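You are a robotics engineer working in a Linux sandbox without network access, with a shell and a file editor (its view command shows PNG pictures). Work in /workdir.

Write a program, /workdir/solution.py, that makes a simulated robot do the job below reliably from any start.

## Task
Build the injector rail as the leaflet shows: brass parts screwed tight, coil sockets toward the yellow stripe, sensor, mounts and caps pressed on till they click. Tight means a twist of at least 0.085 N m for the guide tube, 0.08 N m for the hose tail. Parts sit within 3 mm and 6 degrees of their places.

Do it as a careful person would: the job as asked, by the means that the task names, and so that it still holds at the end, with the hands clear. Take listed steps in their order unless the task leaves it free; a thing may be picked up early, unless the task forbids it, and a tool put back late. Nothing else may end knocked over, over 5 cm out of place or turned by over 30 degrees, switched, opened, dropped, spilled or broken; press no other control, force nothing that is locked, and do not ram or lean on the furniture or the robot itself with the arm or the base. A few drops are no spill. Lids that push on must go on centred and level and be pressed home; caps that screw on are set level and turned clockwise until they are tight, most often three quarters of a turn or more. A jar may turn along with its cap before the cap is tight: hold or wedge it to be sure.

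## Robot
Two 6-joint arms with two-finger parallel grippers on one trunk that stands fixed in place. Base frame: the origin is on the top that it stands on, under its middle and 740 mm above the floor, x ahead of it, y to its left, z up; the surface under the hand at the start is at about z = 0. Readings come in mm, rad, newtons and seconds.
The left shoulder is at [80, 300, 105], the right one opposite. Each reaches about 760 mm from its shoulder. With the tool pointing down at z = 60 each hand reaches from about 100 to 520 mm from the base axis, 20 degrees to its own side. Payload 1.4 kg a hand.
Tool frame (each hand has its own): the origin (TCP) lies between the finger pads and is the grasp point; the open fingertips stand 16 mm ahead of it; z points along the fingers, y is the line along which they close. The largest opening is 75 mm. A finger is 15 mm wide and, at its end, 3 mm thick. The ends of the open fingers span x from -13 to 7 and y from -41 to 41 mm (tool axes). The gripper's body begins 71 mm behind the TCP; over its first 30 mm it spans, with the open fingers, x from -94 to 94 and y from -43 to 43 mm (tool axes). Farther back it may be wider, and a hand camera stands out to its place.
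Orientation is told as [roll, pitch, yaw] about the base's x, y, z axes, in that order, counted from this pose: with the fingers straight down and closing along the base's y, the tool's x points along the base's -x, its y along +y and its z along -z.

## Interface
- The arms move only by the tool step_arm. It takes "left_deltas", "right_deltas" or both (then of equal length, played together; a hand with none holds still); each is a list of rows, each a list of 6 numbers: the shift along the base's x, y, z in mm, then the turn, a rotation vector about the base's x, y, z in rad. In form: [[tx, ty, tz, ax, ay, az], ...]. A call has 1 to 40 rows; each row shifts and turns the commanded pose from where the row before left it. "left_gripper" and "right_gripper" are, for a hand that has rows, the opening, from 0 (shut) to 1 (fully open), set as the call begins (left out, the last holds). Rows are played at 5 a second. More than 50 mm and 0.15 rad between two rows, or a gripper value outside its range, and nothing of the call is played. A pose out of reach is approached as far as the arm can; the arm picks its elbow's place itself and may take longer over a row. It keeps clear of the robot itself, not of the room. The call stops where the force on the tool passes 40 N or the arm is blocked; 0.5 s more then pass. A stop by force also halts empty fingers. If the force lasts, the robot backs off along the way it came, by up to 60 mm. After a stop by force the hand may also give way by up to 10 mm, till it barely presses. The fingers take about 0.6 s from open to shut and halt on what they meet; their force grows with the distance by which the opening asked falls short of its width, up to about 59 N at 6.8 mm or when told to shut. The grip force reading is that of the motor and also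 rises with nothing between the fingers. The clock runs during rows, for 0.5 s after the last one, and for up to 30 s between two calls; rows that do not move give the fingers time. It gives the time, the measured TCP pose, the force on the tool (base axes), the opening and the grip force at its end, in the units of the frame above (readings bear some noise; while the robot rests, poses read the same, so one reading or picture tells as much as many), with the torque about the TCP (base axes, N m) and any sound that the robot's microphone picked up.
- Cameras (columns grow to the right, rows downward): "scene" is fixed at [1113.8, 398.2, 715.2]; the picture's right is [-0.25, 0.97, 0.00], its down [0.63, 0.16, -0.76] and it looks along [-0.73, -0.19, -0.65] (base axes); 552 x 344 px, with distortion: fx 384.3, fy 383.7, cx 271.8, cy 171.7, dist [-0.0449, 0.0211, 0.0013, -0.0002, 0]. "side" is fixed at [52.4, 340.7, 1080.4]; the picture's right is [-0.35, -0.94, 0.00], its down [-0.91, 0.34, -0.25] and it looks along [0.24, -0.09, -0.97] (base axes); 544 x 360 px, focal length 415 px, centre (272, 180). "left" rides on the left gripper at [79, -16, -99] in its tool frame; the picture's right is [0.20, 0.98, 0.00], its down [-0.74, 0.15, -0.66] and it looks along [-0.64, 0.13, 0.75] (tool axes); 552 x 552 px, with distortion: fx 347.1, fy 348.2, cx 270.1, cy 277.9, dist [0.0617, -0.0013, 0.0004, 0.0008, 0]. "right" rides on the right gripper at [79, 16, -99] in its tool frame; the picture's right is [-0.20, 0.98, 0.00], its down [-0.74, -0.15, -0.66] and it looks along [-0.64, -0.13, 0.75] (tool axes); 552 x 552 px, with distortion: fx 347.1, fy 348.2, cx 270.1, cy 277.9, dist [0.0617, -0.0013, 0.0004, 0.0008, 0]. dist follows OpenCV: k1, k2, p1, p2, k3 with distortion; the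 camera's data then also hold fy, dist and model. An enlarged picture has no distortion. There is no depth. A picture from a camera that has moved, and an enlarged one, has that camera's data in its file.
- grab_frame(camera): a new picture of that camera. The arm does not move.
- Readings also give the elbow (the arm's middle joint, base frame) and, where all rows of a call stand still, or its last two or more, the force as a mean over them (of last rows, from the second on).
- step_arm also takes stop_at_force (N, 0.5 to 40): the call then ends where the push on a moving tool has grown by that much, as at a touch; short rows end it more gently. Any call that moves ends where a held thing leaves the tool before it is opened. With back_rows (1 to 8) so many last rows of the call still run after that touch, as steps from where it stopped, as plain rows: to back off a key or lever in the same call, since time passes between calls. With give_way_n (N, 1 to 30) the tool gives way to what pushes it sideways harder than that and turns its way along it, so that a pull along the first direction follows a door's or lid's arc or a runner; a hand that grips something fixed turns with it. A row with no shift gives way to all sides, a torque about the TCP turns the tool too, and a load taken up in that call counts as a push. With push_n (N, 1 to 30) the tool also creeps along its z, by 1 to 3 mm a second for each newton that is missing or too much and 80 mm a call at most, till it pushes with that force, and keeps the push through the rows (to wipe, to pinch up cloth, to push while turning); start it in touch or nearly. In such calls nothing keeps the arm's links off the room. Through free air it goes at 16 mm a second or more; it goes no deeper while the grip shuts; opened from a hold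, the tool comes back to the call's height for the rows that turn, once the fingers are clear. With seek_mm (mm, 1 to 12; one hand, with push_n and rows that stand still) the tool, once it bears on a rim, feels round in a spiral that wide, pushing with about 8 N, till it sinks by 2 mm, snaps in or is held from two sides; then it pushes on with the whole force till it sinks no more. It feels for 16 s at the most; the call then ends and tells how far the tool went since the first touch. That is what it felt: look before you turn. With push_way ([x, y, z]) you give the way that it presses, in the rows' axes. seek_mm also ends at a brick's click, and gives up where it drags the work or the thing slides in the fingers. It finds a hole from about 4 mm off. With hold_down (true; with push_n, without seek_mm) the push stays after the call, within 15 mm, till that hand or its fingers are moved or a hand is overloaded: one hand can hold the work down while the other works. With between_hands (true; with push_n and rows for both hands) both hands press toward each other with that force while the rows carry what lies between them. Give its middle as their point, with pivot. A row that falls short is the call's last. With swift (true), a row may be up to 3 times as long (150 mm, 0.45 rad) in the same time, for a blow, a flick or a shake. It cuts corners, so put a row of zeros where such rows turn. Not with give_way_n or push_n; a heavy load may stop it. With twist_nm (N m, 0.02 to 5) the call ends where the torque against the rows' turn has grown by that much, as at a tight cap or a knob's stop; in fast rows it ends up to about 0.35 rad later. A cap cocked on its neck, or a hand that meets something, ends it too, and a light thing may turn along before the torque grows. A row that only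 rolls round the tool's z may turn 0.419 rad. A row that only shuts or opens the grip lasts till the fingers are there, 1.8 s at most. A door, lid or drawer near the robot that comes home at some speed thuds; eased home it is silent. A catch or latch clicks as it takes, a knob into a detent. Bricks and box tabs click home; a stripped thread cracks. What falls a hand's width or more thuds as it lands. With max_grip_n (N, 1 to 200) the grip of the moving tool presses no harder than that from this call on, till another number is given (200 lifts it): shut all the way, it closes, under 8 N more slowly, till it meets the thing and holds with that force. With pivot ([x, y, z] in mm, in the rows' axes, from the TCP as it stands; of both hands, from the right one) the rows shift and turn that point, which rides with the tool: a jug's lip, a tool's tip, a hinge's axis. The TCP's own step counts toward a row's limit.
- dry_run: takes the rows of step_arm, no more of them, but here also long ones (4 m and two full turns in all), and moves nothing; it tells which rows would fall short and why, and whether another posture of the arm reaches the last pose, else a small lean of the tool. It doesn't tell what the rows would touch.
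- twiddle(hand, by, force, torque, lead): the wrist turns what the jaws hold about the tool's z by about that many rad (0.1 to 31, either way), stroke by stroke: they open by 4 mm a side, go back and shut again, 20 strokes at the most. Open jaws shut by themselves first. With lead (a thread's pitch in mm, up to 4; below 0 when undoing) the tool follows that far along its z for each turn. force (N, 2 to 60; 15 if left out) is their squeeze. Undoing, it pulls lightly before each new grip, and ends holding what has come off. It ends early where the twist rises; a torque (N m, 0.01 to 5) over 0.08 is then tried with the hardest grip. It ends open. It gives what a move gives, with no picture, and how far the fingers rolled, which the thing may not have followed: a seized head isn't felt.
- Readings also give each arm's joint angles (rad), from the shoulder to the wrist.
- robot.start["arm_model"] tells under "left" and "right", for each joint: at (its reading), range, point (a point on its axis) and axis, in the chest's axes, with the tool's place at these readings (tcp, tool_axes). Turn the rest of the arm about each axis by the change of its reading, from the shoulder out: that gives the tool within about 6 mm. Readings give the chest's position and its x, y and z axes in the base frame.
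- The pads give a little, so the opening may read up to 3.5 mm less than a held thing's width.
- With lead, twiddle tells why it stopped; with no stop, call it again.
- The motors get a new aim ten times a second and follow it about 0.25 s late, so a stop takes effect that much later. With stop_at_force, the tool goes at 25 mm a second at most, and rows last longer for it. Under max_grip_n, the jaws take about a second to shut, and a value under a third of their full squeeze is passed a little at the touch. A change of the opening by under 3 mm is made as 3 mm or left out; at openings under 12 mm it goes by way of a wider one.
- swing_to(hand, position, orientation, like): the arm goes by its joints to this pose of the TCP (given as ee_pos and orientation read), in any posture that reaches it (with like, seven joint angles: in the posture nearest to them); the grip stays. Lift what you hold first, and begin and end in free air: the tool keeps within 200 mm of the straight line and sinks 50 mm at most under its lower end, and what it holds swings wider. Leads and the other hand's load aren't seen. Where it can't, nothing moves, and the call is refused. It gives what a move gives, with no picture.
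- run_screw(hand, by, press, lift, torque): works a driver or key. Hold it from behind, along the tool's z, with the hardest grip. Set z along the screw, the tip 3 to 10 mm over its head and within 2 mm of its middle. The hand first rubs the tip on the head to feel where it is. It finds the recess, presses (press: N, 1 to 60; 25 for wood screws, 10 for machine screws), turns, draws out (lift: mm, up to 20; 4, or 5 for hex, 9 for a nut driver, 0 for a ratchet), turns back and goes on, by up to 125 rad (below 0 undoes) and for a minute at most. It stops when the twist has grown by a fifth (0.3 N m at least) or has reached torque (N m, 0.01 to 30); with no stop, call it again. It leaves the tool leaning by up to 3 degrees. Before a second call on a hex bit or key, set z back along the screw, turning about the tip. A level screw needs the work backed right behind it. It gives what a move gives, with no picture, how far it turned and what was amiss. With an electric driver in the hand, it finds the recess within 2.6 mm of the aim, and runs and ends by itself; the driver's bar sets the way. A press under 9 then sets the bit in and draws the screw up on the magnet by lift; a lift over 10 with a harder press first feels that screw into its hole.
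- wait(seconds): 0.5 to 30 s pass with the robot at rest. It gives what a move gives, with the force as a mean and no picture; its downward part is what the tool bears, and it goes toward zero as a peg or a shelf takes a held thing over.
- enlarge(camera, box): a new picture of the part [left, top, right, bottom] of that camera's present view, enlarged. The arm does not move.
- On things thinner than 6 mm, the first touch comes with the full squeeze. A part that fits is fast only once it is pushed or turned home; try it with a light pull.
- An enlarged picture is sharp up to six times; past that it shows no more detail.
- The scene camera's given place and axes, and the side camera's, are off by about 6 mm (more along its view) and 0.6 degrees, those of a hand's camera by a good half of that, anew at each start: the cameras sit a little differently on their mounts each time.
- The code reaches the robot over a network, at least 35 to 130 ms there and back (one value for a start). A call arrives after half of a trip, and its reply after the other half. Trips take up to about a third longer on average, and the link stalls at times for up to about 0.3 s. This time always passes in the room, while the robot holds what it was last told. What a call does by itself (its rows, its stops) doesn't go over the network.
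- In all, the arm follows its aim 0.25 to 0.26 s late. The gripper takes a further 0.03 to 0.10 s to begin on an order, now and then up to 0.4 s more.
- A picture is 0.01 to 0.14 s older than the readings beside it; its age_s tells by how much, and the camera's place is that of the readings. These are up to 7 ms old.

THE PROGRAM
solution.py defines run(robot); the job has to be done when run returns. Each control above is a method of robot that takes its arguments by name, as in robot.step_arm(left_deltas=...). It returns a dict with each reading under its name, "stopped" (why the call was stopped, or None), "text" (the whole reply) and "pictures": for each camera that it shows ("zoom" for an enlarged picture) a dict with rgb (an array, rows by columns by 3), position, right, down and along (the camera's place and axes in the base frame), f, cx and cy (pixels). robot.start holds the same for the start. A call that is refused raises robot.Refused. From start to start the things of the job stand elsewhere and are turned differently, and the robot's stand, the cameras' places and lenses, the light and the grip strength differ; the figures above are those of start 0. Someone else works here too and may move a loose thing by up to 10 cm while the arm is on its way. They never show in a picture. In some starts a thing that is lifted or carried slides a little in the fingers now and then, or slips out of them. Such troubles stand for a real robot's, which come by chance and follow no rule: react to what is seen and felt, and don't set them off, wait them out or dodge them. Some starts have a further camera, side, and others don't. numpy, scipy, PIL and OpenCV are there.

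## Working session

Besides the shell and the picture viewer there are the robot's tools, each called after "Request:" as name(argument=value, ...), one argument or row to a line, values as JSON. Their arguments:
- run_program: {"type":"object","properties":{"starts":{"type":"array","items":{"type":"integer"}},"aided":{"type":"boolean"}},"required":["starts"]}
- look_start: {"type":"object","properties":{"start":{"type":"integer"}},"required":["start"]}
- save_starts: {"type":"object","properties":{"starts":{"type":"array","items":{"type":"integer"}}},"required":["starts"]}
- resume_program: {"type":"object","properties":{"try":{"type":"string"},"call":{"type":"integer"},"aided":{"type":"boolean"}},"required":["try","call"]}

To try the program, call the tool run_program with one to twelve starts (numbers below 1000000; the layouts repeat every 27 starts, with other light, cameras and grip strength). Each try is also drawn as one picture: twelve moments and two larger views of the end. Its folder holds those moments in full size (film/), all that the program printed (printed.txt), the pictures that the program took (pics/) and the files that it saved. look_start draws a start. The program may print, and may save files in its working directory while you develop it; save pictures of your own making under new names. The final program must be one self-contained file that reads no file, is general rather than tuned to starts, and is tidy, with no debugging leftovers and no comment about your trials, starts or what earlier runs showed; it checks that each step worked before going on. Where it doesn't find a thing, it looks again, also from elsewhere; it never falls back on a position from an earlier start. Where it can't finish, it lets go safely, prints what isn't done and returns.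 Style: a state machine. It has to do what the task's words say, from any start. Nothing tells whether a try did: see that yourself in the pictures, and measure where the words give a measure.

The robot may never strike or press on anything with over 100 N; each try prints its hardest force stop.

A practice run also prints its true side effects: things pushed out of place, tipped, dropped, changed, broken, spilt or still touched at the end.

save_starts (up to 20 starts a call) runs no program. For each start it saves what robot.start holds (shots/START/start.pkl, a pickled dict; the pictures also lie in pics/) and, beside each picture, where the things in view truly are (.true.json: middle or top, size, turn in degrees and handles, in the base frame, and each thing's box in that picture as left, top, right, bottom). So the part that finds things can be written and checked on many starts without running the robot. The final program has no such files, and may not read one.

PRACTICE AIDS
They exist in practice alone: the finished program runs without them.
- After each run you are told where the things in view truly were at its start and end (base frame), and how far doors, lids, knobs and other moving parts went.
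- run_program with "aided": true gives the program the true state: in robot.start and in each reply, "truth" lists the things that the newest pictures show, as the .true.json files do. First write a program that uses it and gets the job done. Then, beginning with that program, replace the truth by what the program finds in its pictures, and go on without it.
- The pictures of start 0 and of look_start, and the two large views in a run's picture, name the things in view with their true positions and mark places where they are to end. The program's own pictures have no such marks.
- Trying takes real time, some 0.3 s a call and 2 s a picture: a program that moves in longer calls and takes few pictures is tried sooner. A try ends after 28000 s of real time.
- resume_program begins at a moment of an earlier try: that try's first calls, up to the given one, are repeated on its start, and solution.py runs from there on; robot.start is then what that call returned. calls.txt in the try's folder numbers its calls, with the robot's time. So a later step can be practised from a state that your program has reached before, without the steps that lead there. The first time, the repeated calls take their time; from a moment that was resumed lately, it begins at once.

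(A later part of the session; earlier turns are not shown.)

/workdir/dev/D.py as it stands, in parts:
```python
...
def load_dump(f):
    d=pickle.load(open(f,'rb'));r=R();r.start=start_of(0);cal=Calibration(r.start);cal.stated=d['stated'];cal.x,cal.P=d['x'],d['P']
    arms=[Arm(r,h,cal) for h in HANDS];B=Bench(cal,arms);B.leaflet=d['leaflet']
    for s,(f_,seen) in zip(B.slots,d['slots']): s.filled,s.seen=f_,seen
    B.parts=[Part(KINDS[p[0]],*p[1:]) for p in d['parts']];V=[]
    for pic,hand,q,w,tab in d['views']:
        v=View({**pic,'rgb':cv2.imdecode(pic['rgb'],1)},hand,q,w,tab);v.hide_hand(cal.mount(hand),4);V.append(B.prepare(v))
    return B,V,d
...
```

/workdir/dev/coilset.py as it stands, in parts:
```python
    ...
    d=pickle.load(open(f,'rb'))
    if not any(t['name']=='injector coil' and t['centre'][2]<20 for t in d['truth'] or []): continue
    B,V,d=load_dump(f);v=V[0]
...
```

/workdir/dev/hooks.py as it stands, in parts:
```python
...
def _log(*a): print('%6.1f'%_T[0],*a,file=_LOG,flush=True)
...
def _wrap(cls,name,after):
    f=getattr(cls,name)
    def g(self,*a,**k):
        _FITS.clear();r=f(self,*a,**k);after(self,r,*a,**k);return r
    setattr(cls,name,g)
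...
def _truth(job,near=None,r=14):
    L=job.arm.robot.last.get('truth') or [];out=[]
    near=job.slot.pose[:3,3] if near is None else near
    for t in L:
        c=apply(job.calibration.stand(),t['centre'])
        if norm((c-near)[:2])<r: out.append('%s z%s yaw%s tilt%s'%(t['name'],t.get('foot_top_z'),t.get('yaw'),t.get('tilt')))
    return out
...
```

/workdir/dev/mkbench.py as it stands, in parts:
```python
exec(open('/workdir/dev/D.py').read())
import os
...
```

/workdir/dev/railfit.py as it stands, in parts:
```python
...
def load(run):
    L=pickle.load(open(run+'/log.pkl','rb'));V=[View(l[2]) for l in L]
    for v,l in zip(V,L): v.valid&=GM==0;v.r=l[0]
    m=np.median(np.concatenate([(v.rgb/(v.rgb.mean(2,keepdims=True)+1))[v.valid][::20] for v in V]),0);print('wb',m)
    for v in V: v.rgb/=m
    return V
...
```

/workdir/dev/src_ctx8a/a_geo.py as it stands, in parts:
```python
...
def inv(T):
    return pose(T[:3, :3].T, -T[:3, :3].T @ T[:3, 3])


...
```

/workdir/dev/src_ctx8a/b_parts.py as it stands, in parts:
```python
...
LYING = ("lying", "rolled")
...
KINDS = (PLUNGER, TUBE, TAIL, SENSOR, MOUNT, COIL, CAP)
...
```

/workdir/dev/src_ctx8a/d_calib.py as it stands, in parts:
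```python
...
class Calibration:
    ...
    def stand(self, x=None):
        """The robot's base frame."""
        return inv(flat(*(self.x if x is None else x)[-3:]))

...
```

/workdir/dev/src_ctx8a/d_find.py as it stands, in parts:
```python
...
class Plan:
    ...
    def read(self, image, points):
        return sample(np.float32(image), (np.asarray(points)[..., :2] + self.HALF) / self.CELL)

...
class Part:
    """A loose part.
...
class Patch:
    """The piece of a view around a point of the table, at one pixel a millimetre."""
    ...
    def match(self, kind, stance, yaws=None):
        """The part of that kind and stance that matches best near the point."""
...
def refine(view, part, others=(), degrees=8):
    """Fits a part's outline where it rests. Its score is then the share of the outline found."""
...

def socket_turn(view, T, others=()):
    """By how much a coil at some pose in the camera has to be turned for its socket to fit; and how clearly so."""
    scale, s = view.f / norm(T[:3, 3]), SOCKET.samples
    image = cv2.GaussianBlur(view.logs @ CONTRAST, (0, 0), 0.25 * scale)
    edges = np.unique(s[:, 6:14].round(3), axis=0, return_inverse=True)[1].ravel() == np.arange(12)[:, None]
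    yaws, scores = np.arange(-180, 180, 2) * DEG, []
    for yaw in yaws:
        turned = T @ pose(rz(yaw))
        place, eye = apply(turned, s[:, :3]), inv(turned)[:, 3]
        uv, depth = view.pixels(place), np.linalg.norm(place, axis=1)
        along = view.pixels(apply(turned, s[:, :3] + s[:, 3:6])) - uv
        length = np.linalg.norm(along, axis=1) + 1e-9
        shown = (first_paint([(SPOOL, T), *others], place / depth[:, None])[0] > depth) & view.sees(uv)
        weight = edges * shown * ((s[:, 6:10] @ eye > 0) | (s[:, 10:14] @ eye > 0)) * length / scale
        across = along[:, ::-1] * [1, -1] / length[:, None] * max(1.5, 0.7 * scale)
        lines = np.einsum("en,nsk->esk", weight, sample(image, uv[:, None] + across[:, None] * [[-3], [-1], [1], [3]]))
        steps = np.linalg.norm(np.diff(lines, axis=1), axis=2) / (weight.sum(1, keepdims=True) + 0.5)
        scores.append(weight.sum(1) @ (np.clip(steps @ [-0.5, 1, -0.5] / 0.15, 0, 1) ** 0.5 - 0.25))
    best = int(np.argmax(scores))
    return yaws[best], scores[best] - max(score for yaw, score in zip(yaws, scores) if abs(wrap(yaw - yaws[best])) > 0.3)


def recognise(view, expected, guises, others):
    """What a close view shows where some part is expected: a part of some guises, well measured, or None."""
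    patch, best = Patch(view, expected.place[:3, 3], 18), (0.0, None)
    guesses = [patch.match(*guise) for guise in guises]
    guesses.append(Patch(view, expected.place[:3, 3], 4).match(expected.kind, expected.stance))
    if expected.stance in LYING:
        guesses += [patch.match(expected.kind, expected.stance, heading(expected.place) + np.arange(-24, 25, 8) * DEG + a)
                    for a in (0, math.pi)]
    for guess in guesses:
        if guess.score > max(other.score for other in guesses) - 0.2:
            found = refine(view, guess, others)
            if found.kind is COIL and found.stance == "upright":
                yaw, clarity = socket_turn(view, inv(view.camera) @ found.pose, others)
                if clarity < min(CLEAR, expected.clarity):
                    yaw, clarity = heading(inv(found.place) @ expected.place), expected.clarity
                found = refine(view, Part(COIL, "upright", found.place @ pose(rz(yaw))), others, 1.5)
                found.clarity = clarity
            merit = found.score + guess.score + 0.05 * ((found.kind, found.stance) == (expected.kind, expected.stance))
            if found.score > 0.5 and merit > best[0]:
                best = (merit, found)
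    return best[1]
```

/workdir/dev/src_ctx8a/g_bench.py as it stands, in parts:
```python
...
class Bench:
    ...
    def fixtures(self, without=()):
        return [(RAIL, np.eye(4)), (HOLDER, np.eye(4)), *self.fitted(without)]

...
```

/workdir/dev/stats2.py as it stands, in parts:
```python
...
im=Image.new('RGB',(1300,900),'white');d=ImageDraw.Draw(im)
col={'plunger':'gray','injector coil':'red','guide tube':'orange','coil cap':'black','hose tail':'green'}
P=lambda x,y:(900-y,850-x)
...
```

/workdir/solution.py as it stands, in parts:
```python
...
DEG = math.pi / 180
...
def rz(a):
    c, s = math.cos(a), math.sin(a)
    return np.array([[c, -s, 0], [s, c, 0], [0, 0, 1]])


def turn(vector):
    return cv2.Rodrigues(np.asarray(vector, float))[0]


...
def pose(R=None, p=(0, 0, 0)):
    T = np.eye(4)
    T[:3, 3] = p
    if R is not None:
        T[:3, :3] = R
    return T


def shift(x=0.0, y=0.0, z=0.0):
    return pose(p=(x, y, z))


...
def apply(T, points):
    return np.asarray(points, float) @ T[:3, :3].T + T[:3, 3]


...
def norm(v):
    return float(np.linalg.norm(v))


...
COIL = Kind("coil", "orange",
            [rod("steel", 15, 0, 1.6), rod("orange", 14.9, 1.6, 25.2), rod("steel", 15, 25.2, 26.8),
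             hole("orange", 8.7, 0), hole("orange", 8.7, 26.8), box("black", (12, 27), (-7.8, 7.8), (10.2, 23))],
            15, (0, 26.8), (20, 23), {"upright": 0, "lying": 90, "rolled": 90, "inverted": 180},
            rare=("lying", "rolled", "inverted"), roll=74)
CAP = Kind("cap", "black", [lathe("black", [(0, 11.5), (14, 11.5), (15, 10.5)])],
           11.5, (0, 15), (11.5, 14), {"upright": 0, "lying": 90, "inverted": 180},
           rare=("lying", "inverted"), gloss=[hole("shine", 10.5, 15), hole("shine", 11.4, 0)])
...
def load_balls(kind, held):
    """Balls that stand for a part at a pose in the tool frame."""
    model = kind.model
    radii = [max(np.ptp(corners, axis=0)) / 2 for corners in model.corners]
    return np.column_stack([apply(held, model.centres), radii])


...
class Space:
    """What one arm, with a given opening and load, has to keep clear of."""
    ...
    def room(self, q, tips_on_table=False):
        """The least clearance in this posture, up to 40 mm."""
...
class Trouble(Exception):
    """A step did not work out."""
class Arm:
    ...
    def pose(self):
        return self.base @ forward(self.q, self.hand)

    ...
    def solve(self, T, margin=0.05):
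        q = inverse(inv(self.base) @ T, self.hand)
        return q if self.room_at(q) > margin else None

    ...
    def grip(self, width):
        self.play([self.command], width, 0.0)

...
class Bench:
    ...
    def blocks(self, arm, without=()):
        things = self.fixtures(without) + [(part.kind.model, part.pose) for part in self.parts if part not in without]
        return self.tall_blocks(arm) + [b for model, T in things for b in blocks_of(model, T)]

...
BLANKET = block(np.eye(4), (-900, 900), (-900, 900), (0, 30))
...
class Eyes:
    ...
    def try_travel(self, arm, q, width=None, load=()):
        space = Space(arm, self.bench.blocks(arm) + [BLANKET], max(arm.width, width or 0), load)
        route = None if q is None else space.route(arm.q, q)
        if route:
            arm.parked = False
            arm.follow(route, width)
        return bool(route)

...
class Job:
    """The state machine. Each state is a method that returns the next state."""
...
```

```bash
cd /workdir && cat > dev/drop.py <<'EOF'

# ---- recovery test (aided practice only): the hand tips the part and lets go of it
_DROPPED=[];_OTHERS=[];_RNG=np.random.default_rng()
def _setup(job):
    if 'truth' not in job.robot.start: return
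    B=job.bench
    for s in B.slots: s.needs=None;s.done=s.kind not in(COIL,CAP)
    c=[s for s in B.slots if s.kind is COIL];p=[s for s in B.slots if s.kind is CAP]
    B.slots[12:]=[c[0],p[0],c[1],p[1],c[2],p[2],c[3],p[3]]
    enter=B.enter
    def _enter(part):
        enter(part)
        if any(k is part.kind and norm((c-part.centre)[:2])<22 for k,c in _OTHERS): part.setbacks=9
    B.enter=_enter
    def align(self):
        arm=self.arm
        if self.slot in _DROPPED:
            _log('RECOVERED',self.slot.kind.name);self.slot.done=True;self.aimed=None;raise Trouble('recovered')
        if not any(s.kind is self.slot.kind for s in _DROPPED):
            for q in B.parts:
                if q.kind is self.slot.kind: _OTHERS.append((q.kind,q.centre));q.setbacks=9
        _DROPPED.append(self.slot);T0=arm.pose
        for a in [(150,130,-130,110,-110,90,-90,70,-70,55,-55),(90,-90,70,-70,55,-55)][_RNG.integers(2)]:
            c=apply(T0@self.held,(0,0,8));ok=False
            for dz,yaw in itertools.product((10,50),(0,90,-90,45,-45)):
                q=arm.solve(shift(z=dz)@pose(rz(yaw*DEG)@turn(T0[:3,1]*a*DEG),c)@shift(*-c)@T0,.03)
                if q is not None and Space(arm,B.blocks(arm)+[BLANKET],arm.width).room(q)>3: ok=self.eyes.try_travel(arm,q,load=load_balls(self.part.kind,self.held))
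                if ok: break
            if ok: break
        _log('DROP',self.slot.kind.name,a,ok);arm.grip(arm.width+16);arm.grip(0);self.aimed=None;self.part.setbacks=0
        raise Trouble('test drop')
    Job.align=align
    cs=Job.choose_slot;fd=Job.find
    Job.find=lambda self:self.finish if _T[0]>430 else fd(self)
    def _tl(self,r,arm,part,*a): _log('     truth',*_truth(job,(r or part).centre,20))
    _wrap(Eyes,'loose_part',_tl)
EOF
cat src/*.py dev/hooks.py dev/drop.py > solution.py; cat dev/D.py | head -30; sed -n 1,30p dev/L.py | cut -c1-200
```

```text
exec(open('/workdir/dev/L.py').read())
class R: pass
def load_dump(f):
    d=pickle.load(open(f,'rb'));r=R();r.start=start_of(0);cal=Calibration(r.start);cal.stated=d['stated'];cal.x,cal.P=d['x'],d['P']
    arms=[Arm(r,h,cal) for h in HANDS];B=Bench(cal,arms);B.leaflet=d['leaflet']
    for s,(f_,seen) in zip(B.slots,d['slots']): s.filled,s.seen=f_,seen
    B.parts=[Part(KINDS[p[0]],*p[1:]) for p in d['parts']];V=[]
    for pic,hand,q,w,tab in d['views']:
        v=View({**pic,'rgb':cv2.imdecode(pic['rgb'],1)},hand,q,w,tab);v.hide_hand(cal.mount(hand),4);V.append(B.prepare(v))
    return B,V,d
def crop(v,p,half=45,size=180):
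    pl=apply(inv(v.camera),p);c=v.pixels(pl);h=half*v.f/pl[2];k=size/2/h
    im=cv2.warpAffine(np.clip(v.rgb,0,255).astype('u1'),np.float32([[k,0,-(c[0]-h)*k],[0,k,-(c[1]-h)*k]]),(size,size),flags=cv2.INTER_CUBIC)
    return im,lambda P:(v.pixels(apply(inv(v.camera),P))-c+h)*k
def drawpart(v,im,to,part,col=(0,255,0)):
    o=Outline(v,part.kind.model,inv(v.camera)@part.pose)
    for u in to(apply(part.pose,o.points)): cv2.circle(im,tuple(np.int32(u+.5)),0,col,-1)
import glob,pickle,time,sys,json
for _f in sorted(glob.glob('/workdir/src/[a-x]_*.py')): exec(compile(open(_f).read(),_f,'exec'))
np.set_printoptions(precision=2,suppress=True,linewidth=170)
def start_of(s): return pickle.load(open(f'/workdir/shots/{s}/start.pkl','rb'))
def load_survey(s,run=None):
    L=pickle.load(open(glob.glob(f'/workdir/runs/{run or "*"}_start{s}/log.pkl')[0],'rb'))
    if len(L[0])==3: L=[('left',l[0],None,l[2]) for l in L]
    cal=Calibration(start_of(s));tc={h:table_colour([l[3] for l in L if l[0]==h]) for h in set(l[0] for l in L)};V=[]
    for h,r,_,p in L:
        v=View(p,h,inverse(read_pose(r,h),h),r[h+'_gripper_width'],tc[h]);v.hide_hand(cal.mount(h),6);v.r=r;V.append(v)
    return V,cal
def drawfit(v,fit,k=1,im=None):
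    if im is None: im=cv2.resize(np.clip(v.rgb*(.6+.4*v.valid[...,None]),0,255),None,fx=k,fy=k,interpolation=cv2.INTER_CUBIC).clip(0,255).astype('u1')
    if fit is not None and hasattr(fit,'outline'):
        for u,e,st in zip(v.pixels(apply(fit.pose,fit.outline.points)),fit.miss,fit.strength):
            cv2.circle(im,tuple(np.int32((u+.5)*k)),1 if k>1 else 0,(0,255,0) if abs(e)<1 and st>.3 else (255,0,0) if st>.3 else (255,0,255),-1)
    return im
def sheet(ims,n,path='/tmp/a.png'):
    h=max(i.shape[0] for i in ims);w=max(i.shape[1] for i in ims)
    ims=[cv2.copyMakeBorder(i,0,h-i.shape[0],0,w-i.shape[1],0) for i in ims]
    while len(ims)%n: ims.append(ims[0]*0)
    cv2.imwrite(path,np.vstack([np.hstack(ims[i:i+n]) for i in range(0,len(ims),n)])[...,::-1])
def label(im,t):
    im=np.ascontiguousarray(im);cv2.putText(im,t,(3,13),0,.42,(0,0,0),3);cv2.putText(im,t,(3,13),0,.42,(255,255,0),1);return im
```

```bash
cd /workdir && cat > dev/inv.py <<'EOF'
exec(open('/workdir/dev/D.py').read())
import inspect
src=open('/workdir/src/d_find.py').read();i=src.index('def socket_turn');j=src.index('def recognise')
exec(src[i:j].replace('def socket_turn','def socket3').replace('return yaws[best],','return scores[best],yaws[best],'))
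F=sorted(glob.glob('runs/021_*/d_1*_loose.pkl'))[int(sys.argv[1])::2];out=[]
for f in F:
    d=pickle.load(open(f,'rb'))
    if KINDS[d['extra'][0]] not in(COIL,CAP): continue
    B,V,d=load_dump(f);v=V[0];e=Part(KINDS[d['extra'][0]],*d['extra'][1:]);others=[(m,inv(v.camera)@T) for m,T in B.fixtures()]
    t=[t for t in d['truth'] or [] if norm((apply(B.calibration.stand(),t['centre'])-e.centre)[:2])<18]
    if not t or t[0]['name']!={COIL:'injector coil',CAP:'coil cap'}[e.kind]: continue
    P=Patch(v,e.place[:3,3],18);row={}
    for st in e.kind.stances:
        g=P.match(e.kind,st);r=refine(v,g,others);s=(0,0,0)
        if e.kind is COIL and st not in LYING:
            s=socket3(v,inv(v.camera)@r.pose,others);r=refine(v,Part(COIL,st,r.place@pose(rz(s[1]*(1 if st=='upright' else -1)))),others,1.5)
        row[st]=(g.score,r.score,s[0],s[2])
    out.append((f,e.kind.name,row));pickle.dump(out,open('/tmp/inv%s.pkl'%sys.argv[1],'wb'))
EOF
(OMP_NUM_THREADS=1 nohup timeout 700 python dev/inv.py 0 >/tmp/inv0.log 2>&1 &) ; (OMP_NUM_THREADS=1 nohup timeout 700 python dev/inv.py 1 >/tmp/inv1.log 2>&1 &); sleep 6; cat /tmp/inv0.log
```

```text
(no output)
```

Request:
run_program(
  starts=[15,16,18,19,22,23,24,26,0,1,6,8],
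  aided=true,
)

```text
start 15: the program ran to its end; ended at 490 s after 231 calls; force stops 0; side effects: none; picture: runs/022_start15/film.png
truly, at the start (base frame, mm): plunger middle [476.0, 73.0, 13.0], turned -132.0 degrees; injector coil middle [312.0, 631.0, 14.0], turned 167.0 degrees; plunger middle [454.0, 261.0, 13.0], turned 5.0 degrees; injector coil middle [276.0, 520.0, 14.0], turned -142.0 degrees; plunger middle [206.0, 88.0, 13.0], turned 90.0 degrees; injector coil middle [465.0, 511.0, 14.0], turned -51.0 degrees; plunger middle [469.0, 291.0, 13.0], turned 22.0 degrees; injector coil middle [469.0, 383.0, 14.0], turned 35.0 degrees; guide tube middle [104.0, 493.0, 10.0], turned 74.0 degrees; coil cap middle [239.0, 391.0, 8.0], turned 117.0 degrees; guide tube middle [436.0, 588.0, 10.0], turned 33.0 degrees; coil cap middle [501.0, 172.0, 8.0], turned 93.0 degrees; guide tube middle [211.0, 680.0, 10.0], turned -75.0 degrees; coil cap middle [222.0, -73.0, 8.0], turned 176.0 degrees; guide tube middle [211.0, 506.0, 10.0], turned 107.0 degrees; coil cap middle [372.0, 36.0, 8.0], turned -117.0 degrees
truly, at the end (base frame, mm): plunger middle [476.0, 73.0, 13.0], turned -132.0 degrees; injector coil middle [312.0, 631.0, 14.0], turned 167.0 degrees; plunger middle [454.0, 261.0, 13.0], turned 5.0 degrees; injector coil middle [276.0, 520.0, 14.0], turned -142.0 degrees; plunger middle [206.0, 88.0, 13.0], turned 90.0 degrees; injector coil middle [465.0, 511.0, 14.0], turned -51.0 degrees; plunger middle [469.0, 291.0, 13.0], turned 22.0 degrees; injector coil middle [512.0, 444.0, 14.0], turned 144.0 degrees; guide tube middle [104.0, 493.0, 10.0], turned 74.0 degrees; coil cap middle [153.0, 299.0, 8.0], turned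 110.0 degrees; guide tube middle [436.0, 588.0, 10.0], turned 33.0 degrees; coil cap middle [501.0, 172.0, 8.0], turned 93.0 degrees; coil cap middle [222.0, -73.0, 8.0], turned 176.0 degrees; guide tube middle [211.0, 506.0, 10.0], turned 107.0 degrees; coil cap middle [372.0, 36.0, 8.0], turned -117.0 degrees; hose tail middle [189.0, 13.0, 10.0], turned 118.0 degrees
t 490 #############....... effort 40 cpu 185

start 16: the program ran to its end; ended at 489 s after 248 calls; force stops 0; side effects: none; picture: runs/022_start16/film.png
truly, at the start (base frame, mm): plunger middle [505.0, 8.0, 13.0], turned 29.0 degrees; injector coil middle [396.0, 580.0, 14.0], turned 106.0 degrees; plunger middle [458.0, 107.0, 13.0], turned -15.0 degrees; injector coil middle [186.0, 410.0, 14.0], turned 116.0 degrees; plunger middle [525.0, 128.0, 13.0], turned 18.0 degrees; injector coil middle [516.0, 259.0, 14.0], turned 8.0 degrees; plunger middle [431.0, 175.0, 13.0], turned 56.0 degrees; injector coil middle [247.0, 470.0, 14.0], turned 32.0 degrees; guide tube middle [405.0, 526.0, 10.0], turned -160.0 degrees; coil cap middle [243.0, 286.0, 8.0], turned -4.0 degrees; guide tube middle [628.0, 569.0, 10.0], turned 36.0 degrees; coil cap middle [205.0, 180.0, 8.0], turned 6.0 degrees; guide tube middle [175.0, 253.0, 10.0], turned 124.0 degrees; coil cap middle [250.0, 93.0, 8.0], turned 140.0 degrees; guide tube middle [267.0, 557.0, 10.0], turned -125.0 degrees; coil cap middle [391.0, -38.0, 8.0], turned -94.0 degrees
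truly, at the end (base frame, mm): plunger middle [505.0, 8.0, 13.0], turned 29.0 degrees; injector coil middle [396.0, 580.0, 14.0], turned 106.0 degrees; plunger middle [458.0, 107.0, 13.0], turned -15.0 degrees; injector coil middle [186.0, 410.0, 14.0], turned 116.0 degrees; plunger middle [525.0, 128.0, 13.0], turned 18.0 degrees; injector coil middle [218.0, -86.0, 14.0], turned -79.0 degrees; plunger middle [431.0, 175.0, 13.0], turned 56.0 degrees; injector coil middle [247.0, 470.0, 14.0], turned 32.0 degrees; guide tube middle [405.0, 526.0, 10.0], turned -160.0 degrees; coil cap middle [243.0, 286.0, 8.0], turned -4.0 degrees; guide tube middle [628.0, 569.0, 10.0], turned 36.0 degrees; coil cap middle [205.0, 180.0, 8.0], turned 6.0 degrees; guide tube middle [175.0, 253.0, 10.0], turned 124.0 degrees; coil cap middle [250.0, 93.0, 8.0], turned 140.0 degrees; guide tube middle [267.0, 557.0, 10.0], turned -125.0 degrees; coil cap middle [391.0, -38.0, 8.0], turned -94.0 degrees
t 488 #############....... effort 22 cpu 108

start 18: the program ran to its end; ended at 519 s after 242 calls; force stops 0; side effects: none; picture: runs/022_start18/film.png
truly, at the start (base frame, mm): plunger middle [501.0, 288.0, 13.0], turned 162.0 degrees; injector coil middle [208.0, 466.0, 14.0], turned -174.0 degrees; plunger middle [204.0, 339.0, 13.0], turned 57.0 degrees; injector coil middle [478.0, 438.0, 14.0], turned -27.0 degrees; plunger middle [265.0, 42.0, 13.0], turned -133.0 degrees; injector coil middle [430.0, 240.0, 14.0], turned -93.0 degrees; plunger middle [177.0, 5.0, 13.0], turned -79.0 degrees; injector coil middle [497.0, 577.0, 14.0], turned -20.0 degrees; guide tube middle [328.0, 554.0, 10.0], turned -117.0 degrees; coil cap middle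 [539.0, 22.0, 8.0], turned -164.0 degrees; guide tube middle [314.0, 674.0, 10.0], turned -47.0 degrees; coil cap middle [424.0, -40.0, 8.0], turned 29.0 degrees; guide tube middle [422.0, 629.0, 10.0], turned 171.0 degrees; coil cap middle [368.0, 69.0, 8.0], turned 159.0 degrees; guide tube middle [393.0, 391.0, 10.0], turned -34.0 degrees; coil cap middle [207.0, 296.0, 8.0], turned -120.0 degrees
truly, at the end (base frame, mm): plunger middle [501.0, 288.0, 13.0], turned 162.0 degrees; injector coil middle [208.0, 466.0, 14.0], turned -174.0 degrees; plunger middle [204.0, 339.0, 13.0], turned 57.0 degrees; injector coil middle [478.0, 438.0, 14.0], turned -27.0 degrees; plunger middle [265.0, 42.0, 13.0], turned -133.0 degrees; injector coil middle [131.0, 541.0, 14.0], turned -4.0 degrees; plunger middle [177.0, 5.0, 13.0], turned -79.0 degrees; injector coil middle [497.0, 577.0, 14.0], turned -20.0 degrees; guide tube middle [328.0, 554.0, 10.0], turned -117.0 degrees; coil cap middle [539.0, 22.0, 8.0], turned -164.0 degrees; guide tube middle [314.0, 674.0, 10.0], turned -47.0 degrees; coil cap middle [424.0, -40.0, 8.0], turned 29.0 degrees; guide tube middle [422.0, 629.0, 10.0], turned 171.0 degrees; coil cap middle [368.0, 69.0, 8.0], turned 159.0 degrees; guide tube middle [393.0, 391.0, 10.0], turned -34.0 degrees; coil cap middle [207.0, 296.0, 8.0], turned -120.0 degrees
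t 519 #############....... effort 22 cpu 150

start 19: the program ran to its end; ended at 439 s after 152 calls; force stops 0; side effects: none; picture: runs/022_start19/film.png
truly, at the start (base frame, mm): plunger middle [551.0, -35.0, 13.0], turned -9.0 degrees; injector coil middle [506.0, 405.0, 14.0], turned -151.0 degrees; plunger middle [501.0, 335.0, 13.0], turned 82.0 degrees; injector coil middle [544.0, 301.0, 14.0], turned -15.0 degrees; plunger middle [181.0, 43.0, 13.0], turned -169.0 degrees; injector coil middle [240.0, 383.0, 14.0], turned -116.0 degrees; plunger middle [378.0, 164.0, 13.0], turned -175.0 degrees; injector coil middle [403.0, 673.0, 14.0], turned 51.0 degrees; guide tube middle [536.0, 727.0, 10.0], turned -146.0 degrees; coil cap middle [503.0, 64.0, 8.0], turned 161.0 degrees; guide tube middle [440.0, 558.0, 10.0], turned 156.0 degrees; coil cap middle [482.0, 123.0, 8.0], turned 14.0 degrees; guide tube middle [517.0, 560.0, 10.0], turned -22.0 degrees; coil cap middle [604.0, 27.0, 8.0], turned -125.0 degrees; guide tube middle [128.0, 644.0, 10.0], turned 5.0 degrees; coil cap middle [211.0, 240.0, 8.0], turned 21.0 degrees
truly, at the end (base frame, mm): plunger middle [551.0, -35.0, 13.0], turned -9.0 degrees; injector coil middle [506.0, 405.0, 14.0], turned -151.0 degrees; plunger middle [501.0, 335.0, 13.0], turned 82.0 degrees; injector coil middle [544.0, 301.0, 14.0], turned -15.0 degrees; plunger middle [181.0, 43.0, 13.0], turned -169.0 degrees; injector coil middle [280.0, 336.0, 14.0], turned 143.0 degrees; plunger middle [378.0, 164.0, 13.0], turned -175.0 degrees; injector coil middle [403.0, 673.0, 14.0], turned 51.0 degrees; guide tube middle [536.0, 727.0, 10.0], turned -146.0 degrees; coil cap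 middle [503.0, 64.0, 8.0], turned 161.0 degrees; guide tube middle [440.0, 558.0, 10.0], turned 156.0 degrees; coil cap middle [482.0, 123.0, 8.0], turned 14.0 degrees; guide tube middle [517.0, 560.0, 10.0], turned -22.0 degrees; coil cap middle [604.0, 27.0, 8.0], turned -125.0 degrees; guide tube middle [128.0, 644.0, 10.0], turned 5.0 degrees; coil cap middle [211.0, 240.0, 8.0], turned 21.0 degrees
t 439 ############........ effort 39 cpu 875

start 22: the program ran to its end; ended at 593 s after 309 calls; force stops 0; side effects: none; picture: runs/022_start22/film.png
truly, at the start (base frame, mm): plunger middle [90.0, -23.0, 6.0], turned -128.0 degrees; injector coil middle [236.0, 208.0, 14.0], turned -177.0 degrees; plunger middle [149.0, 145.0, 13.0], turned 108.0 degrees; injector coil middle [414.0, 92.0, 14.0], turned 125.0 degrees; plunger middle [310.0, -38.0, 13.0], turned -77.0 degrees; injector coil middle [319.0, 440.0, 14.0], turned 83.0 degrees; plunger middle [340.0, -195.0, 13.0], turned -25.0 degrees; injector coil middle [548.0, 317.0, 14.0], turned 103.0 degrees; guide tube middle [354.0, 33.0, 10.0], turned 50.0 degrees; coil cap middle [222.0, -107.0, 8.0], turned -36.0 degrees; guide tube middle [280.0, 357.0, 10.0], turned -88.0 degrees; coil cap middle [338.0, -118.0, 8.0], turned -26.0 degrees; guide tube middle [530.0, 156.0, 10.0], turned -124.0 degrees; coil cap middle [172.0, -97.0, 8.0], turned 15.0 degrees; guide tube middle [467.0, 344.0, 10.0], turned 40.0 degrees; coil cap middle [181.0, 110.0, 8.0], turned 114.0 degrees
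truly, at the end (base frame, mm): plunger middle [90.0, -23.0, 6.0], turned -128.0 degrees; injector coil middle [236.0, 208.0, 14.0], turned -177.0 degrees; plunger middle [149.0, 145.0, 13.0], turned 108.0 degrees; injector coil middle [351.0, 530.0, 14.0], turned -38.0 degrees; plunger middle [310.0, -38.0, 13.0], turned -77.0 degrees; injector coil middle [319.0, 440.0, 14.0], turned 83.0 degrees; plunger middle [340.0, -195.0, 13.0], turned -25.0 degrees; injector coil middle [548.0, 317.0, 14.0], turned 103.0 degrees; guide tube middle [354.0, 33.0, 10.0], turned 50.0 degrees; coil cap middle [222.0, -107.0, 8.0], turned -36.0 degrees; guide tube middle [280.0, 357.0, 10.0], turned -88.0 degrees; coil cap middle [338.0, -118.0, 8.0], turned -26.0 degrees; guide tube middle [530.0, 156.0, 10.0], turned -124.0 degrees; coil cap middle [172.0, -97.0, 8.0], turned 15.0 degrees; guide tube middle [467.0, 344.0, 10.0], turned 40.0 degrees; coil cap middle [174.0, 206.0, 8.0], turned 113.0 degrees
t 593 #################... effort 38 cpu 258

start 23: the program ran to its end; ended at 459 s after 273 calls; force stops 0; side effects: none; picture: runs/022_start23/film.png
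truly, at the start (base frame, mm): plunger middle [431.0, -130.0, 13.0], turned -32.0 degrees; injector coil middle [280.0, 478.0, 14.0], turned 41.0 degrees; plunger middle [440.0, 132.0, 13.0], turned -166.0 degrees; injector coil middle [594.0, 582.0, 14.0], turned 98.0 degrees; plunger middle [589.0, 39.0, 13.0], turned -22.0 degrees; injector coil middle [297.0, 723.0, 14.0], turned 41.0 degrees; plunger middle [438.0, -11.0, 13.0], turned 86.0 degrees; injector coil middle [525.0, 512.0, 14.0], turned -100.0 degrees; guide tube middle [509.0, 252.0, 10.0], turned -112.0 degrees; coil cap middle [494.0, 67.0, 8.0], turned -106.0 degrees; guide tube middle [405.0, 546.0, 10.0], turned -27.0 degrees; coil cap middle [517.0, 368.0, 8.0], turned -141.0 degrees; guide tube middle [249.0, 294.0, 10.0], turned 107.0 degrees; coil cap middle [517.0, 142.0, 8.0], turned -157.0 degrees; guide tube middle [619.0, 685.0, 10.0], turned 47.0 degrees; coil cap middle [545.0, -23.0, 8.0], turned 143.0 degrees
truly, at the end (base frame, mm): plunger middle [431.0, -130.0, 13.0], turned -32.0 degrees; injector coil middle [293.0, 538.0, 14.0], turned -31.0 degrees; plunger middle [440.0, 132.0, 13.0], turned -166.0 degrees; injector coil middle [594.0, 582.0, 14.0], turned 98.0 degrees; plunger middle [589.0, 39.0, 13.0], turned -22.0 degrees; injector coil middle [297.0, 723.0, 14.0], turned 41.0 degrees; plunger middle [438.0, -11.0, 13.0], turned 86.0 degrees; injector coil middle [525.0, 512.0, 14.0], turned -100.0 degrees; guide tube middle [509.0, 252.0, 10.0], turned -112.0 degrees; coil cap middle [494.0, 67.0, 8.0], turned -106.0 degrees; guide tube middle [405.0, 546.0, 10.0], turned -27.0 degrees; coil cap middle [550.0, 275.0, 12.0], turned -33.0 degrees; guide tube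 middle [249.0, 294.0, 10.0], turned 107.0 degrees; coil cap middle [517.0, 142.0, 8.0], turned -157.0 degrees; guide tube middle [619.0, 685.0, 10.0], turned 47.0 degrees; coil cap middle [545.0, -23.0, 8.0], turned 143.0 degrees
t 459 ###############..... effort 32 cpu 103

start 24: the program ran to its end; ended at 456 s after 200 calls; force stops 0; side effects: none; picture: runs/022_start24/film.png
truly, at the start (base frame, mm): plunger middle [401.0, 153.0, 13.0], turned -170.0 degrees; injector coil middle [463.0, 482.0, 14.0], turned -3.0 degrees; plunger middle [405.0, 325.0, 13.0], turned -38.0 degrees; injector coil middle [386.0, 732.0, 14.0], turned 118.0 degrees; plunger middle [334.0, 148.0, 13.0], turned -50.0 degrees; injector coil middle [284.0, 640.0, 14.0], turned -35.0 degrees; plunger middle [438.0, 80.0, 13.0], turned 129.0 degrees; injector coil middle [559.0, 743.0, 14.0], turned -40.0 degrees; guide tube middle [187.0, 416.0, 10.0], turned 42.0 degrees; coil cap middle [421.0, 202.0, 8.0], turned 86.0 degrees; guide tube middle [452.0, 585.0, 10.0], turned 136.0 degrees; coil cap middle [467.0, 153.0, 8.0], turned -106.0 degrees; guide tube middle [390.0, 492.0, 10.0], turned -42.0 degrees; coil cap middle [477.0, 98.0, 8.0], turned 19.0 degrees; guide tube middle [402.0, 410.0, 10.0], turned -13.0 degrees; coil cap middle [225.0, 196.0, 8.0], turned -76.0 degrees
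truly, at the end (base frame, mm): plunger middle [401.0, 153.0, 13.0], turned -170.0 degrees; injector coil middle [175.0, 119.0, 13.0], turned 32.0 degrees; plunger middle [405.0, 325.0, 13.0], turned -38.0 degrees; injector coil middle [386.0, 732.0, 14.0], turned 118.0 degrees; plunger middle [334.0, 148.0, 13.0], turned -50.0 degrees; injector coil middle [284.0, 640.0, 14.0], turned -35.0 degrees; plunger middle [438.0, 80.0, 13.0], turned 129.0 degrees; injector coil middle [559.0, 743.0, 14.0], turned -40.0 degrees; guide tube middle [187.0, 416.0, 10.0], turned 42.0 degrees; coil cap middle [421.0, 202.0, 8.0], turned 86.0 degrees; guide tube middle [452.0, 585.0, 10.0], turned 136.0 degrees; coil cap middle [467.0, 153.0, 8.0], turned -106.0 degrees; guide tube middle [390.0, 492.0, 10.0], turned -42.0 degrees; coil cap middle [477.0, 98.0, 8.0], turned 19.0 degrees; guide tube middle [402.0, 410.0, 10.0], turned -13.0 degrees; coil cap middle [225.0, 196.0, 8.0], turned -76.0 degrees
t 456 ############........ effort 16 cpu 169

start 26: the program ran to its end; ended at 437 s after 227 calls; force stops 0; side effects: none; picture: runs/022_start26/film.png
truly, at the start (base frame, mm): plunger middle [190.0, -161.0, 13.0], turned -33.0 degrees; injector coil middle [422.0, 530.0, 14.0], turned -102.0 degrees; plunger middle [178.0, 119.0, 13.0], turned 159.0 degrees; injector coil middle [481.0, 292.0, 14.0], turned 29.0 degrees; plunger middle [445.0, 241.0, 13.0], turned 138.0 degrees; injector coil middle [411.0, 430.0, 14.0], turned 111.0 degrees; plunger middle [344.0, -176.0, 13.0], turned -106.0 degrees; injector coil middle [504.0, 510.0, 14.0], turned -146.0 degrees; guide tube middle [506.0, 199.0, 10.0], turned 66.0 degrees; coil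 cap middle [217.0, 195.0, 8.0], turned 155.0 degrees; guide tube middle [398.0, 353.0, 10.0], turned -15.0 degrees; coil cap middle [432.0, -14.0, 8.0], turned -17.0 degrees; guide tube middle [263.0, 109.0, 10.0], turned 30.0 degrees; coil cap middle [115.0, -1.0, 8.0], turned -38.0 degrees; guide tube middle [228.0, 397.0, 10.0], turned -149.0 degrees; coil cap middle [210.0, 18.0, 8.0], turned -29.0 degrees
truly, at the end (base frame, mm): injector coil middle [422.0, 530.0, 14.0], turned -102.0 degrees; plunger middle [178.0, 119.0, 13.0], turned 159.0 degrees; injector coil middle [402.0, 14.0, 14.0], turned -32.0 degrees; plunger middle [445.0, 241.0, 13.0], turned 138.0 degrees; injector coil middle [411.0, 430.0, 14.0], turned 111.0 degrees; plunger middle [344.0, -176.0, 13.0], turned -106.0 degrees; injector coil middle [504.0, 510.0, 14.0], turned -146.0 degrees; guide tube middle [506.0, 199.0, 10.0], turned 66.0 degrees; coil cap middle [216.0, 172.0, 8.0], turned -117.0 degrees; guide tube middle [398.0, 353.0, 10.0], turned -15.0 degrees; coil cap middle [432.0, -14.0, 8.0], turned -17.0 degrees; guide tube middle [263.0, 109.0, 10.0], turned 30.0 degrees; coil cap middle [115.0, -1.0, 8.0], turned -38.0 degrees; guide tube middle [228.0, 397.0, 10.0], turned -149.0 degrees; coil cap middle [210.0, 18.0, 8.0], turned -29.0 degrees; hose tail middle [125.0, -104.0, 10.0], turned -19.0 degrees
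t 437 ##############...... effort 27 cpu 353

start 0: the program ran to its end; ended at 438 s after 263 calls; force stops 0; side effects: none; picture: runs/022_start0/film.png
truly, at the start (base frame, mm): plunger middle [505.0, 112.0, 13.0], turned -59.0 degrees; injector coil middle [173.0, 92.0, 14.0], turned 153.0 degrees; plunger middle [476.0, -133.0, 13.0], turned -12.0 degrees; injector coil middle [428.0, 80.0, 14.0], turned 104.0 degrees; plunger middle [406.0, 149.0, 13.0], turned 46.0 degrees; injector coil middle [379.0, 378.0, 14.0], turned 15.0 degrees; plunger middle [80.0, -22.0, 13.0], turned -127.0 degrees; injector coil middle [444.0, 235.0, 14.0], turned -154.0 degrees; guide tube middle [351.0, 483.0, 10.0], turned -8.0 degrees; coil cap middle [352.0, -183.0, 8.0], turned -120.0 degrees; guide tube middle [266.0, 465.0, 10.0], turned -32.0 degrees; coil cap middle [445.0, 134.0, 8.0], turned -98.0 degrees; guide tube middle [653.0, 457.0, 10.0], turned 97.0 degrees; coil cap middle [415.0, -12.0, 8.0], turned 142.0 degrees; guide tube middle [211.0, 366.0, 10.0], turned -71.0 degrees; coil cap middle [470.0, 6.0, 8.0], turned 173.0 degrees
truly, at the end (base frame, mm): plunger middle [505.0, 112.0, 13.0], turned -59.0 degrees; injector coil middle [173.0, 92.0, 14.0], turned 153.0 degrees; plunger middle [476.0, -133.0, 13.0], turned -12.0 degrees; injector coil middle [96.0, 550.0, 14.0], turned -65.0 degrees; plunger middle [406.0, 149.0, 13.0], turned 46.0 degrees; injector coil middle [379.0, 378.0, 14.0], turned 15.0 degrees; plunger middle [80.0, -22.0, 13.0], turned -127.0 degrees; injector coil middle [444.0, 235.0, 14.0], turned -154.0 degrees; guide tube middle [351.0, 483.0, 10.0], turned -8.0 degrees; coil cap middle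 [352.0, -183.0, 8.0], turned -120.0 degrees; guide tube middle [266.0, 465.0, 10.0], turned -32.0 degrees; coil cap middle [448.0, 120.0, 8.0], turned -8.0 degrees; guide tube middle [653.0, 457.0, 10.0], turned 97.0 degrees; coil cap middle [415.0, -12.0, 8.0], turned 142.0 degrees; guide tube middle [211.0, 366.0, 10.0], turned -71.0 degrees; coil cap middle [466.0, 331.0, 8.0], turned -162.0 degrees
t 437 ################.... effort 27 cpu 84

start 1: the program ran to its end; ended at 551 s after 280 calls; force stops 0; side effects: none; picture: runs/022_start1/film.png
truly, at the start (base frame, mm): plunger middle [459.0, -10.0, 13.0], turned 83.0 degrees; injector coil middle [261.0, 387.0, 14.0], turned -173.0 degrees; plunger middle [427.0, -61.0, 13.0], turned 145.0 degrees; injector coil middle [443.0, 379.0, 14.0], turned 165.0 degrees; plunger middle [183.0, 239.0, 13.0], turned 2.0 degrees; injector coil middle [521.0, 487.0, 14.0], turned -61.0 degrees; plunger middle [170.0, -39.0, 13.0], turned 123.0 degrees; injector coil middle [410.0, 600.0, 14.0], turned 116.0 degrees; guide tube middle [434.0, 323.0, 10.0], turned -85.0 degrees; coil cap middle [488.0, 366.0, 8.0], turned -161.0 degrees; guide tube middle [232.0, 489.0, 10.0], turned -28.0 degrees; coil cap middle [619.0, 84.0, 8.0], turned -147.0 degrees; guide tube middle [540.0, 611.0, 10.0], turned 98.0 degrees; coil cap middle [474.0, 167.0, 8.0], turned 88.0 degrees; guide tube middle [204.0, 685.0, 10.0], turned 85.0 degrees; coil cap middle [521.0, 219.0, 8.0], turned -68.0 degrees
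truly, at the end (base frame, mm): plunger middle [459.0, -10.0, 13.0], turned 83.0 degrees; injector coil middle [131.0, 116.0, 14.0], turned 170.0 degrees; plunger middle [427.0, -61.0, 13.0], turned 145.0 degrees; injector coil middle [297.0, 579.0, 14.0], turned -132.0 degrees; plunger middle [183.0, 239.0, 13.0], turned 2.0 degrees; injector coil middle [521.0, 487.0, 14.0], turned -61.0 degrees; plunger middle [170.0, -39.0, 13.0], turned 123.0 degrees; injector coil middle [410.0, 600.0, 14.0], turned 116.0 degrees; guide tube middle [434.0, 323.0, 10.0], turned -85.0 degrees; coil cap middle [486.0, 438.0, 8.0], turned 161.0 degrees; guide tube middle [232.0, 489.0, 10.0], turned -28.0 degrees; coil cap middle [619.0, 84.0, 8.0], turned -147.0 degrees; guide tube middle [540.0, 611.0, 10.0], turned 98.0 degrees; coil cap middle [474.0, 167.0, 8.0], turned 88.0 degrees; guide tube middle [204.0, 685.0, 10.0], turned 85.0 degrees; coil cap middle [521.0, 219.0, 8.0], turned -68.0 degrees
t 551 ###############..... effort 27 cpu 150

start 6: the program ran to its end; ended at 457 s after 268 calls; force stops 0; side effects: none; picture: runs/022_start6/film.png
truly, at the start (base frame, mm): plunger middle [515.0, -82.0, 13.0], turned -106.0 degrees; injector coil middle [229.0, 228.0, 14.0], turned -175.0 degrees; plunger middle [541.0, 148.0, 13.0], turned 31.0 degrees; injector coil middle [510.0, 334.0, 14.0], turned 72.0 degrees; plunger middle [389.0, 29.0, 13.0], turned -19.0 degrees; injector coil middle [452.0, 203.0, 14.0], turned -30.0 degrees; plunger middle [533.0, 68.0, 13.0], turned -161.0 degrees; injector coil middle [427.0, 546.0, 14.0], turned -113.0 degrees; guide tube middle [394.0, 619.0, 10.0], turned 64.0 degrees; coil cap middle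 [177.0, 97.0, 8.0], turned 177.0 degrees; guide tube middle [635.0, 578.0, 10.0], turned -89.0 degrees; coil cap middle [390.0, -35.0, 8.0], turned -37.0 degrees; guide tube middle [236.0, 343.0, 10.0], turned -139.0 degrees; coil cap middle [254.0, 154.0, 8.0], turned -117.0 degrees; guide tube middle [414.0, 450.0, 10.0], turned 152.0 degrees; coil cap middle [457.0, -131.0, 8.0], turned 82.0 degrees
truly, at the end (base frame, mm): plunger middle [515.0, -82.0, 13.0], turned -106.0 degrees; injector coil middle [229.0, 228.0, 14.0], turned -175.0 degrees; plunger middle [541.0, 148.0, 13.0], turned 31.0 degrees; injector coil middle [510.0, 334.0, 14.0], turned 72.0 degrees; plunger middle [389.0, 29.0, 13.0], turned -19.0 degrees; injector coil middle [315.0, 497.0, 13.0], turned -145.0 degrees; plunger middle [533.0, 68.0, 13.0], turned -161.0 degrees; injector coil middle [427.0, 546.0, 14.0], turned -113.0 degrees; guide tube middle [394.0, 619.0, 10.0], turned 64.0 degrees; coil cap middle [177.0, 97.0, 8.0], turned 177.0 degrees; guide tube middle [635.0, 578.0, 10.0], turned -89.0 degrees; coil cap middle [390.0, -35.0, 8.0], turned -37.0 degrees; guide tube middle [236.0, 343.0, 10.0], turned -139.0 degrees; coil cap middle [176.0, 161.0, 8.0], turned -111.0 degrees; guide tube middle [414.0, 450.0, 10.0], turned 152.0 degrees; coil cap middle [457.0, -131.0, 8.0], turned 82.0 degrees
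t 457 ##############...... effort 29 cpu 122

start 8: the program ran to its end; ended at 445 s after 227 calls; force stops 0; side effects: none; picture: runs/022_start8/film.png
truly, at the start (base frame, mm): plunger middle [157.0, -138.0, 13.0], turned 130.0 degrees; injector coil middle [504.0, 648.0, 14.0], turned 129.0 degrees; plunger middle [225.0, 55.0, 13.0], turned -131.0 degrees; injector coil middle [237.0, 500.0, 14.0], turned -139.0 degrees; plunger middle [366.0, -155.0, 13.0], turned 3.0 degrees; injector coil middle [504.0, 516.0, 14.0], turned -161.0 degrees; plunger middle [419.0, 110.0, 13.0], turned 58.0 degrees; injector coil middle [479.0, 361.0, 14.0], turned 21.0 degrees; guide tube middle [466.0, 231.0, 10.0], turned 160.0 degrees; coil cap middle [393.0, -61.0, 8.0], turned -153.0 degrees; guide tube middle [195.0, 260.0, 10.0], turned 100.0 degrees; coil cap middle [340.0, -218.0, 8.0], turned 72.0 degrees; guide tube middle [185.0, 594.0, 10.0], turned -133.0 degrees; coil cap middle [358.0, 14.0, 8.0], turned -62.0 degrees; guide tube middle [393.0, 202.0, 10.0], turned 102.0 degrees; coil cap middle [445.0, 31.0, 8.0], turned 18.0 degrees
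truly, at the end (base frame, mm): plunger middle [157.0, -138.0, 13.0], turned 130.0 degrees; injector coil middle [504.0, 648.0, 14.0], turned 129.0 degrees; plunger middle [225.0, 55.0, 13.0], turned -131.0 degrees; injector coil middle [206.0, 381.0, 14.0], turned -121.0 degrees; plunger middle [366.0, -155.0, 13.0], turned 3.0 degrees; injector coil middle [504.0, 516.0, 14.0], turned -161.0 degrees; plunger middle [419.0, 110.0, 13.0], turned 58.0 degrees; injector coil middle [470.0, 378.0, 14.0], turned 30.0 degrees; guide tube middle [466.0, 231.0, 10.0], turned 160.0 degrees; coil cap middle [393.0, -61.0, 8.0], turned -153.0 degrees; guide tube middle [195.0, 260.0, 10.0], turned 100.0 degrees; coil cap middle [340.0, -195.0, 8.0], turned -157.0 degrees; guide tube middle [185.0, 594.0, 10.0], turned -133.0 degrees; coil cap middle [358.0, 14.0, 8.0], turned -62.0 degrees; guide tube middle [393.0, 202.0, 10.0], turned 102.0 degrees; coil cap middle [445.0, 31.0, 8.0], turned 18.0 degrees
t 444 ##############...... effort 32 cpu 236
```

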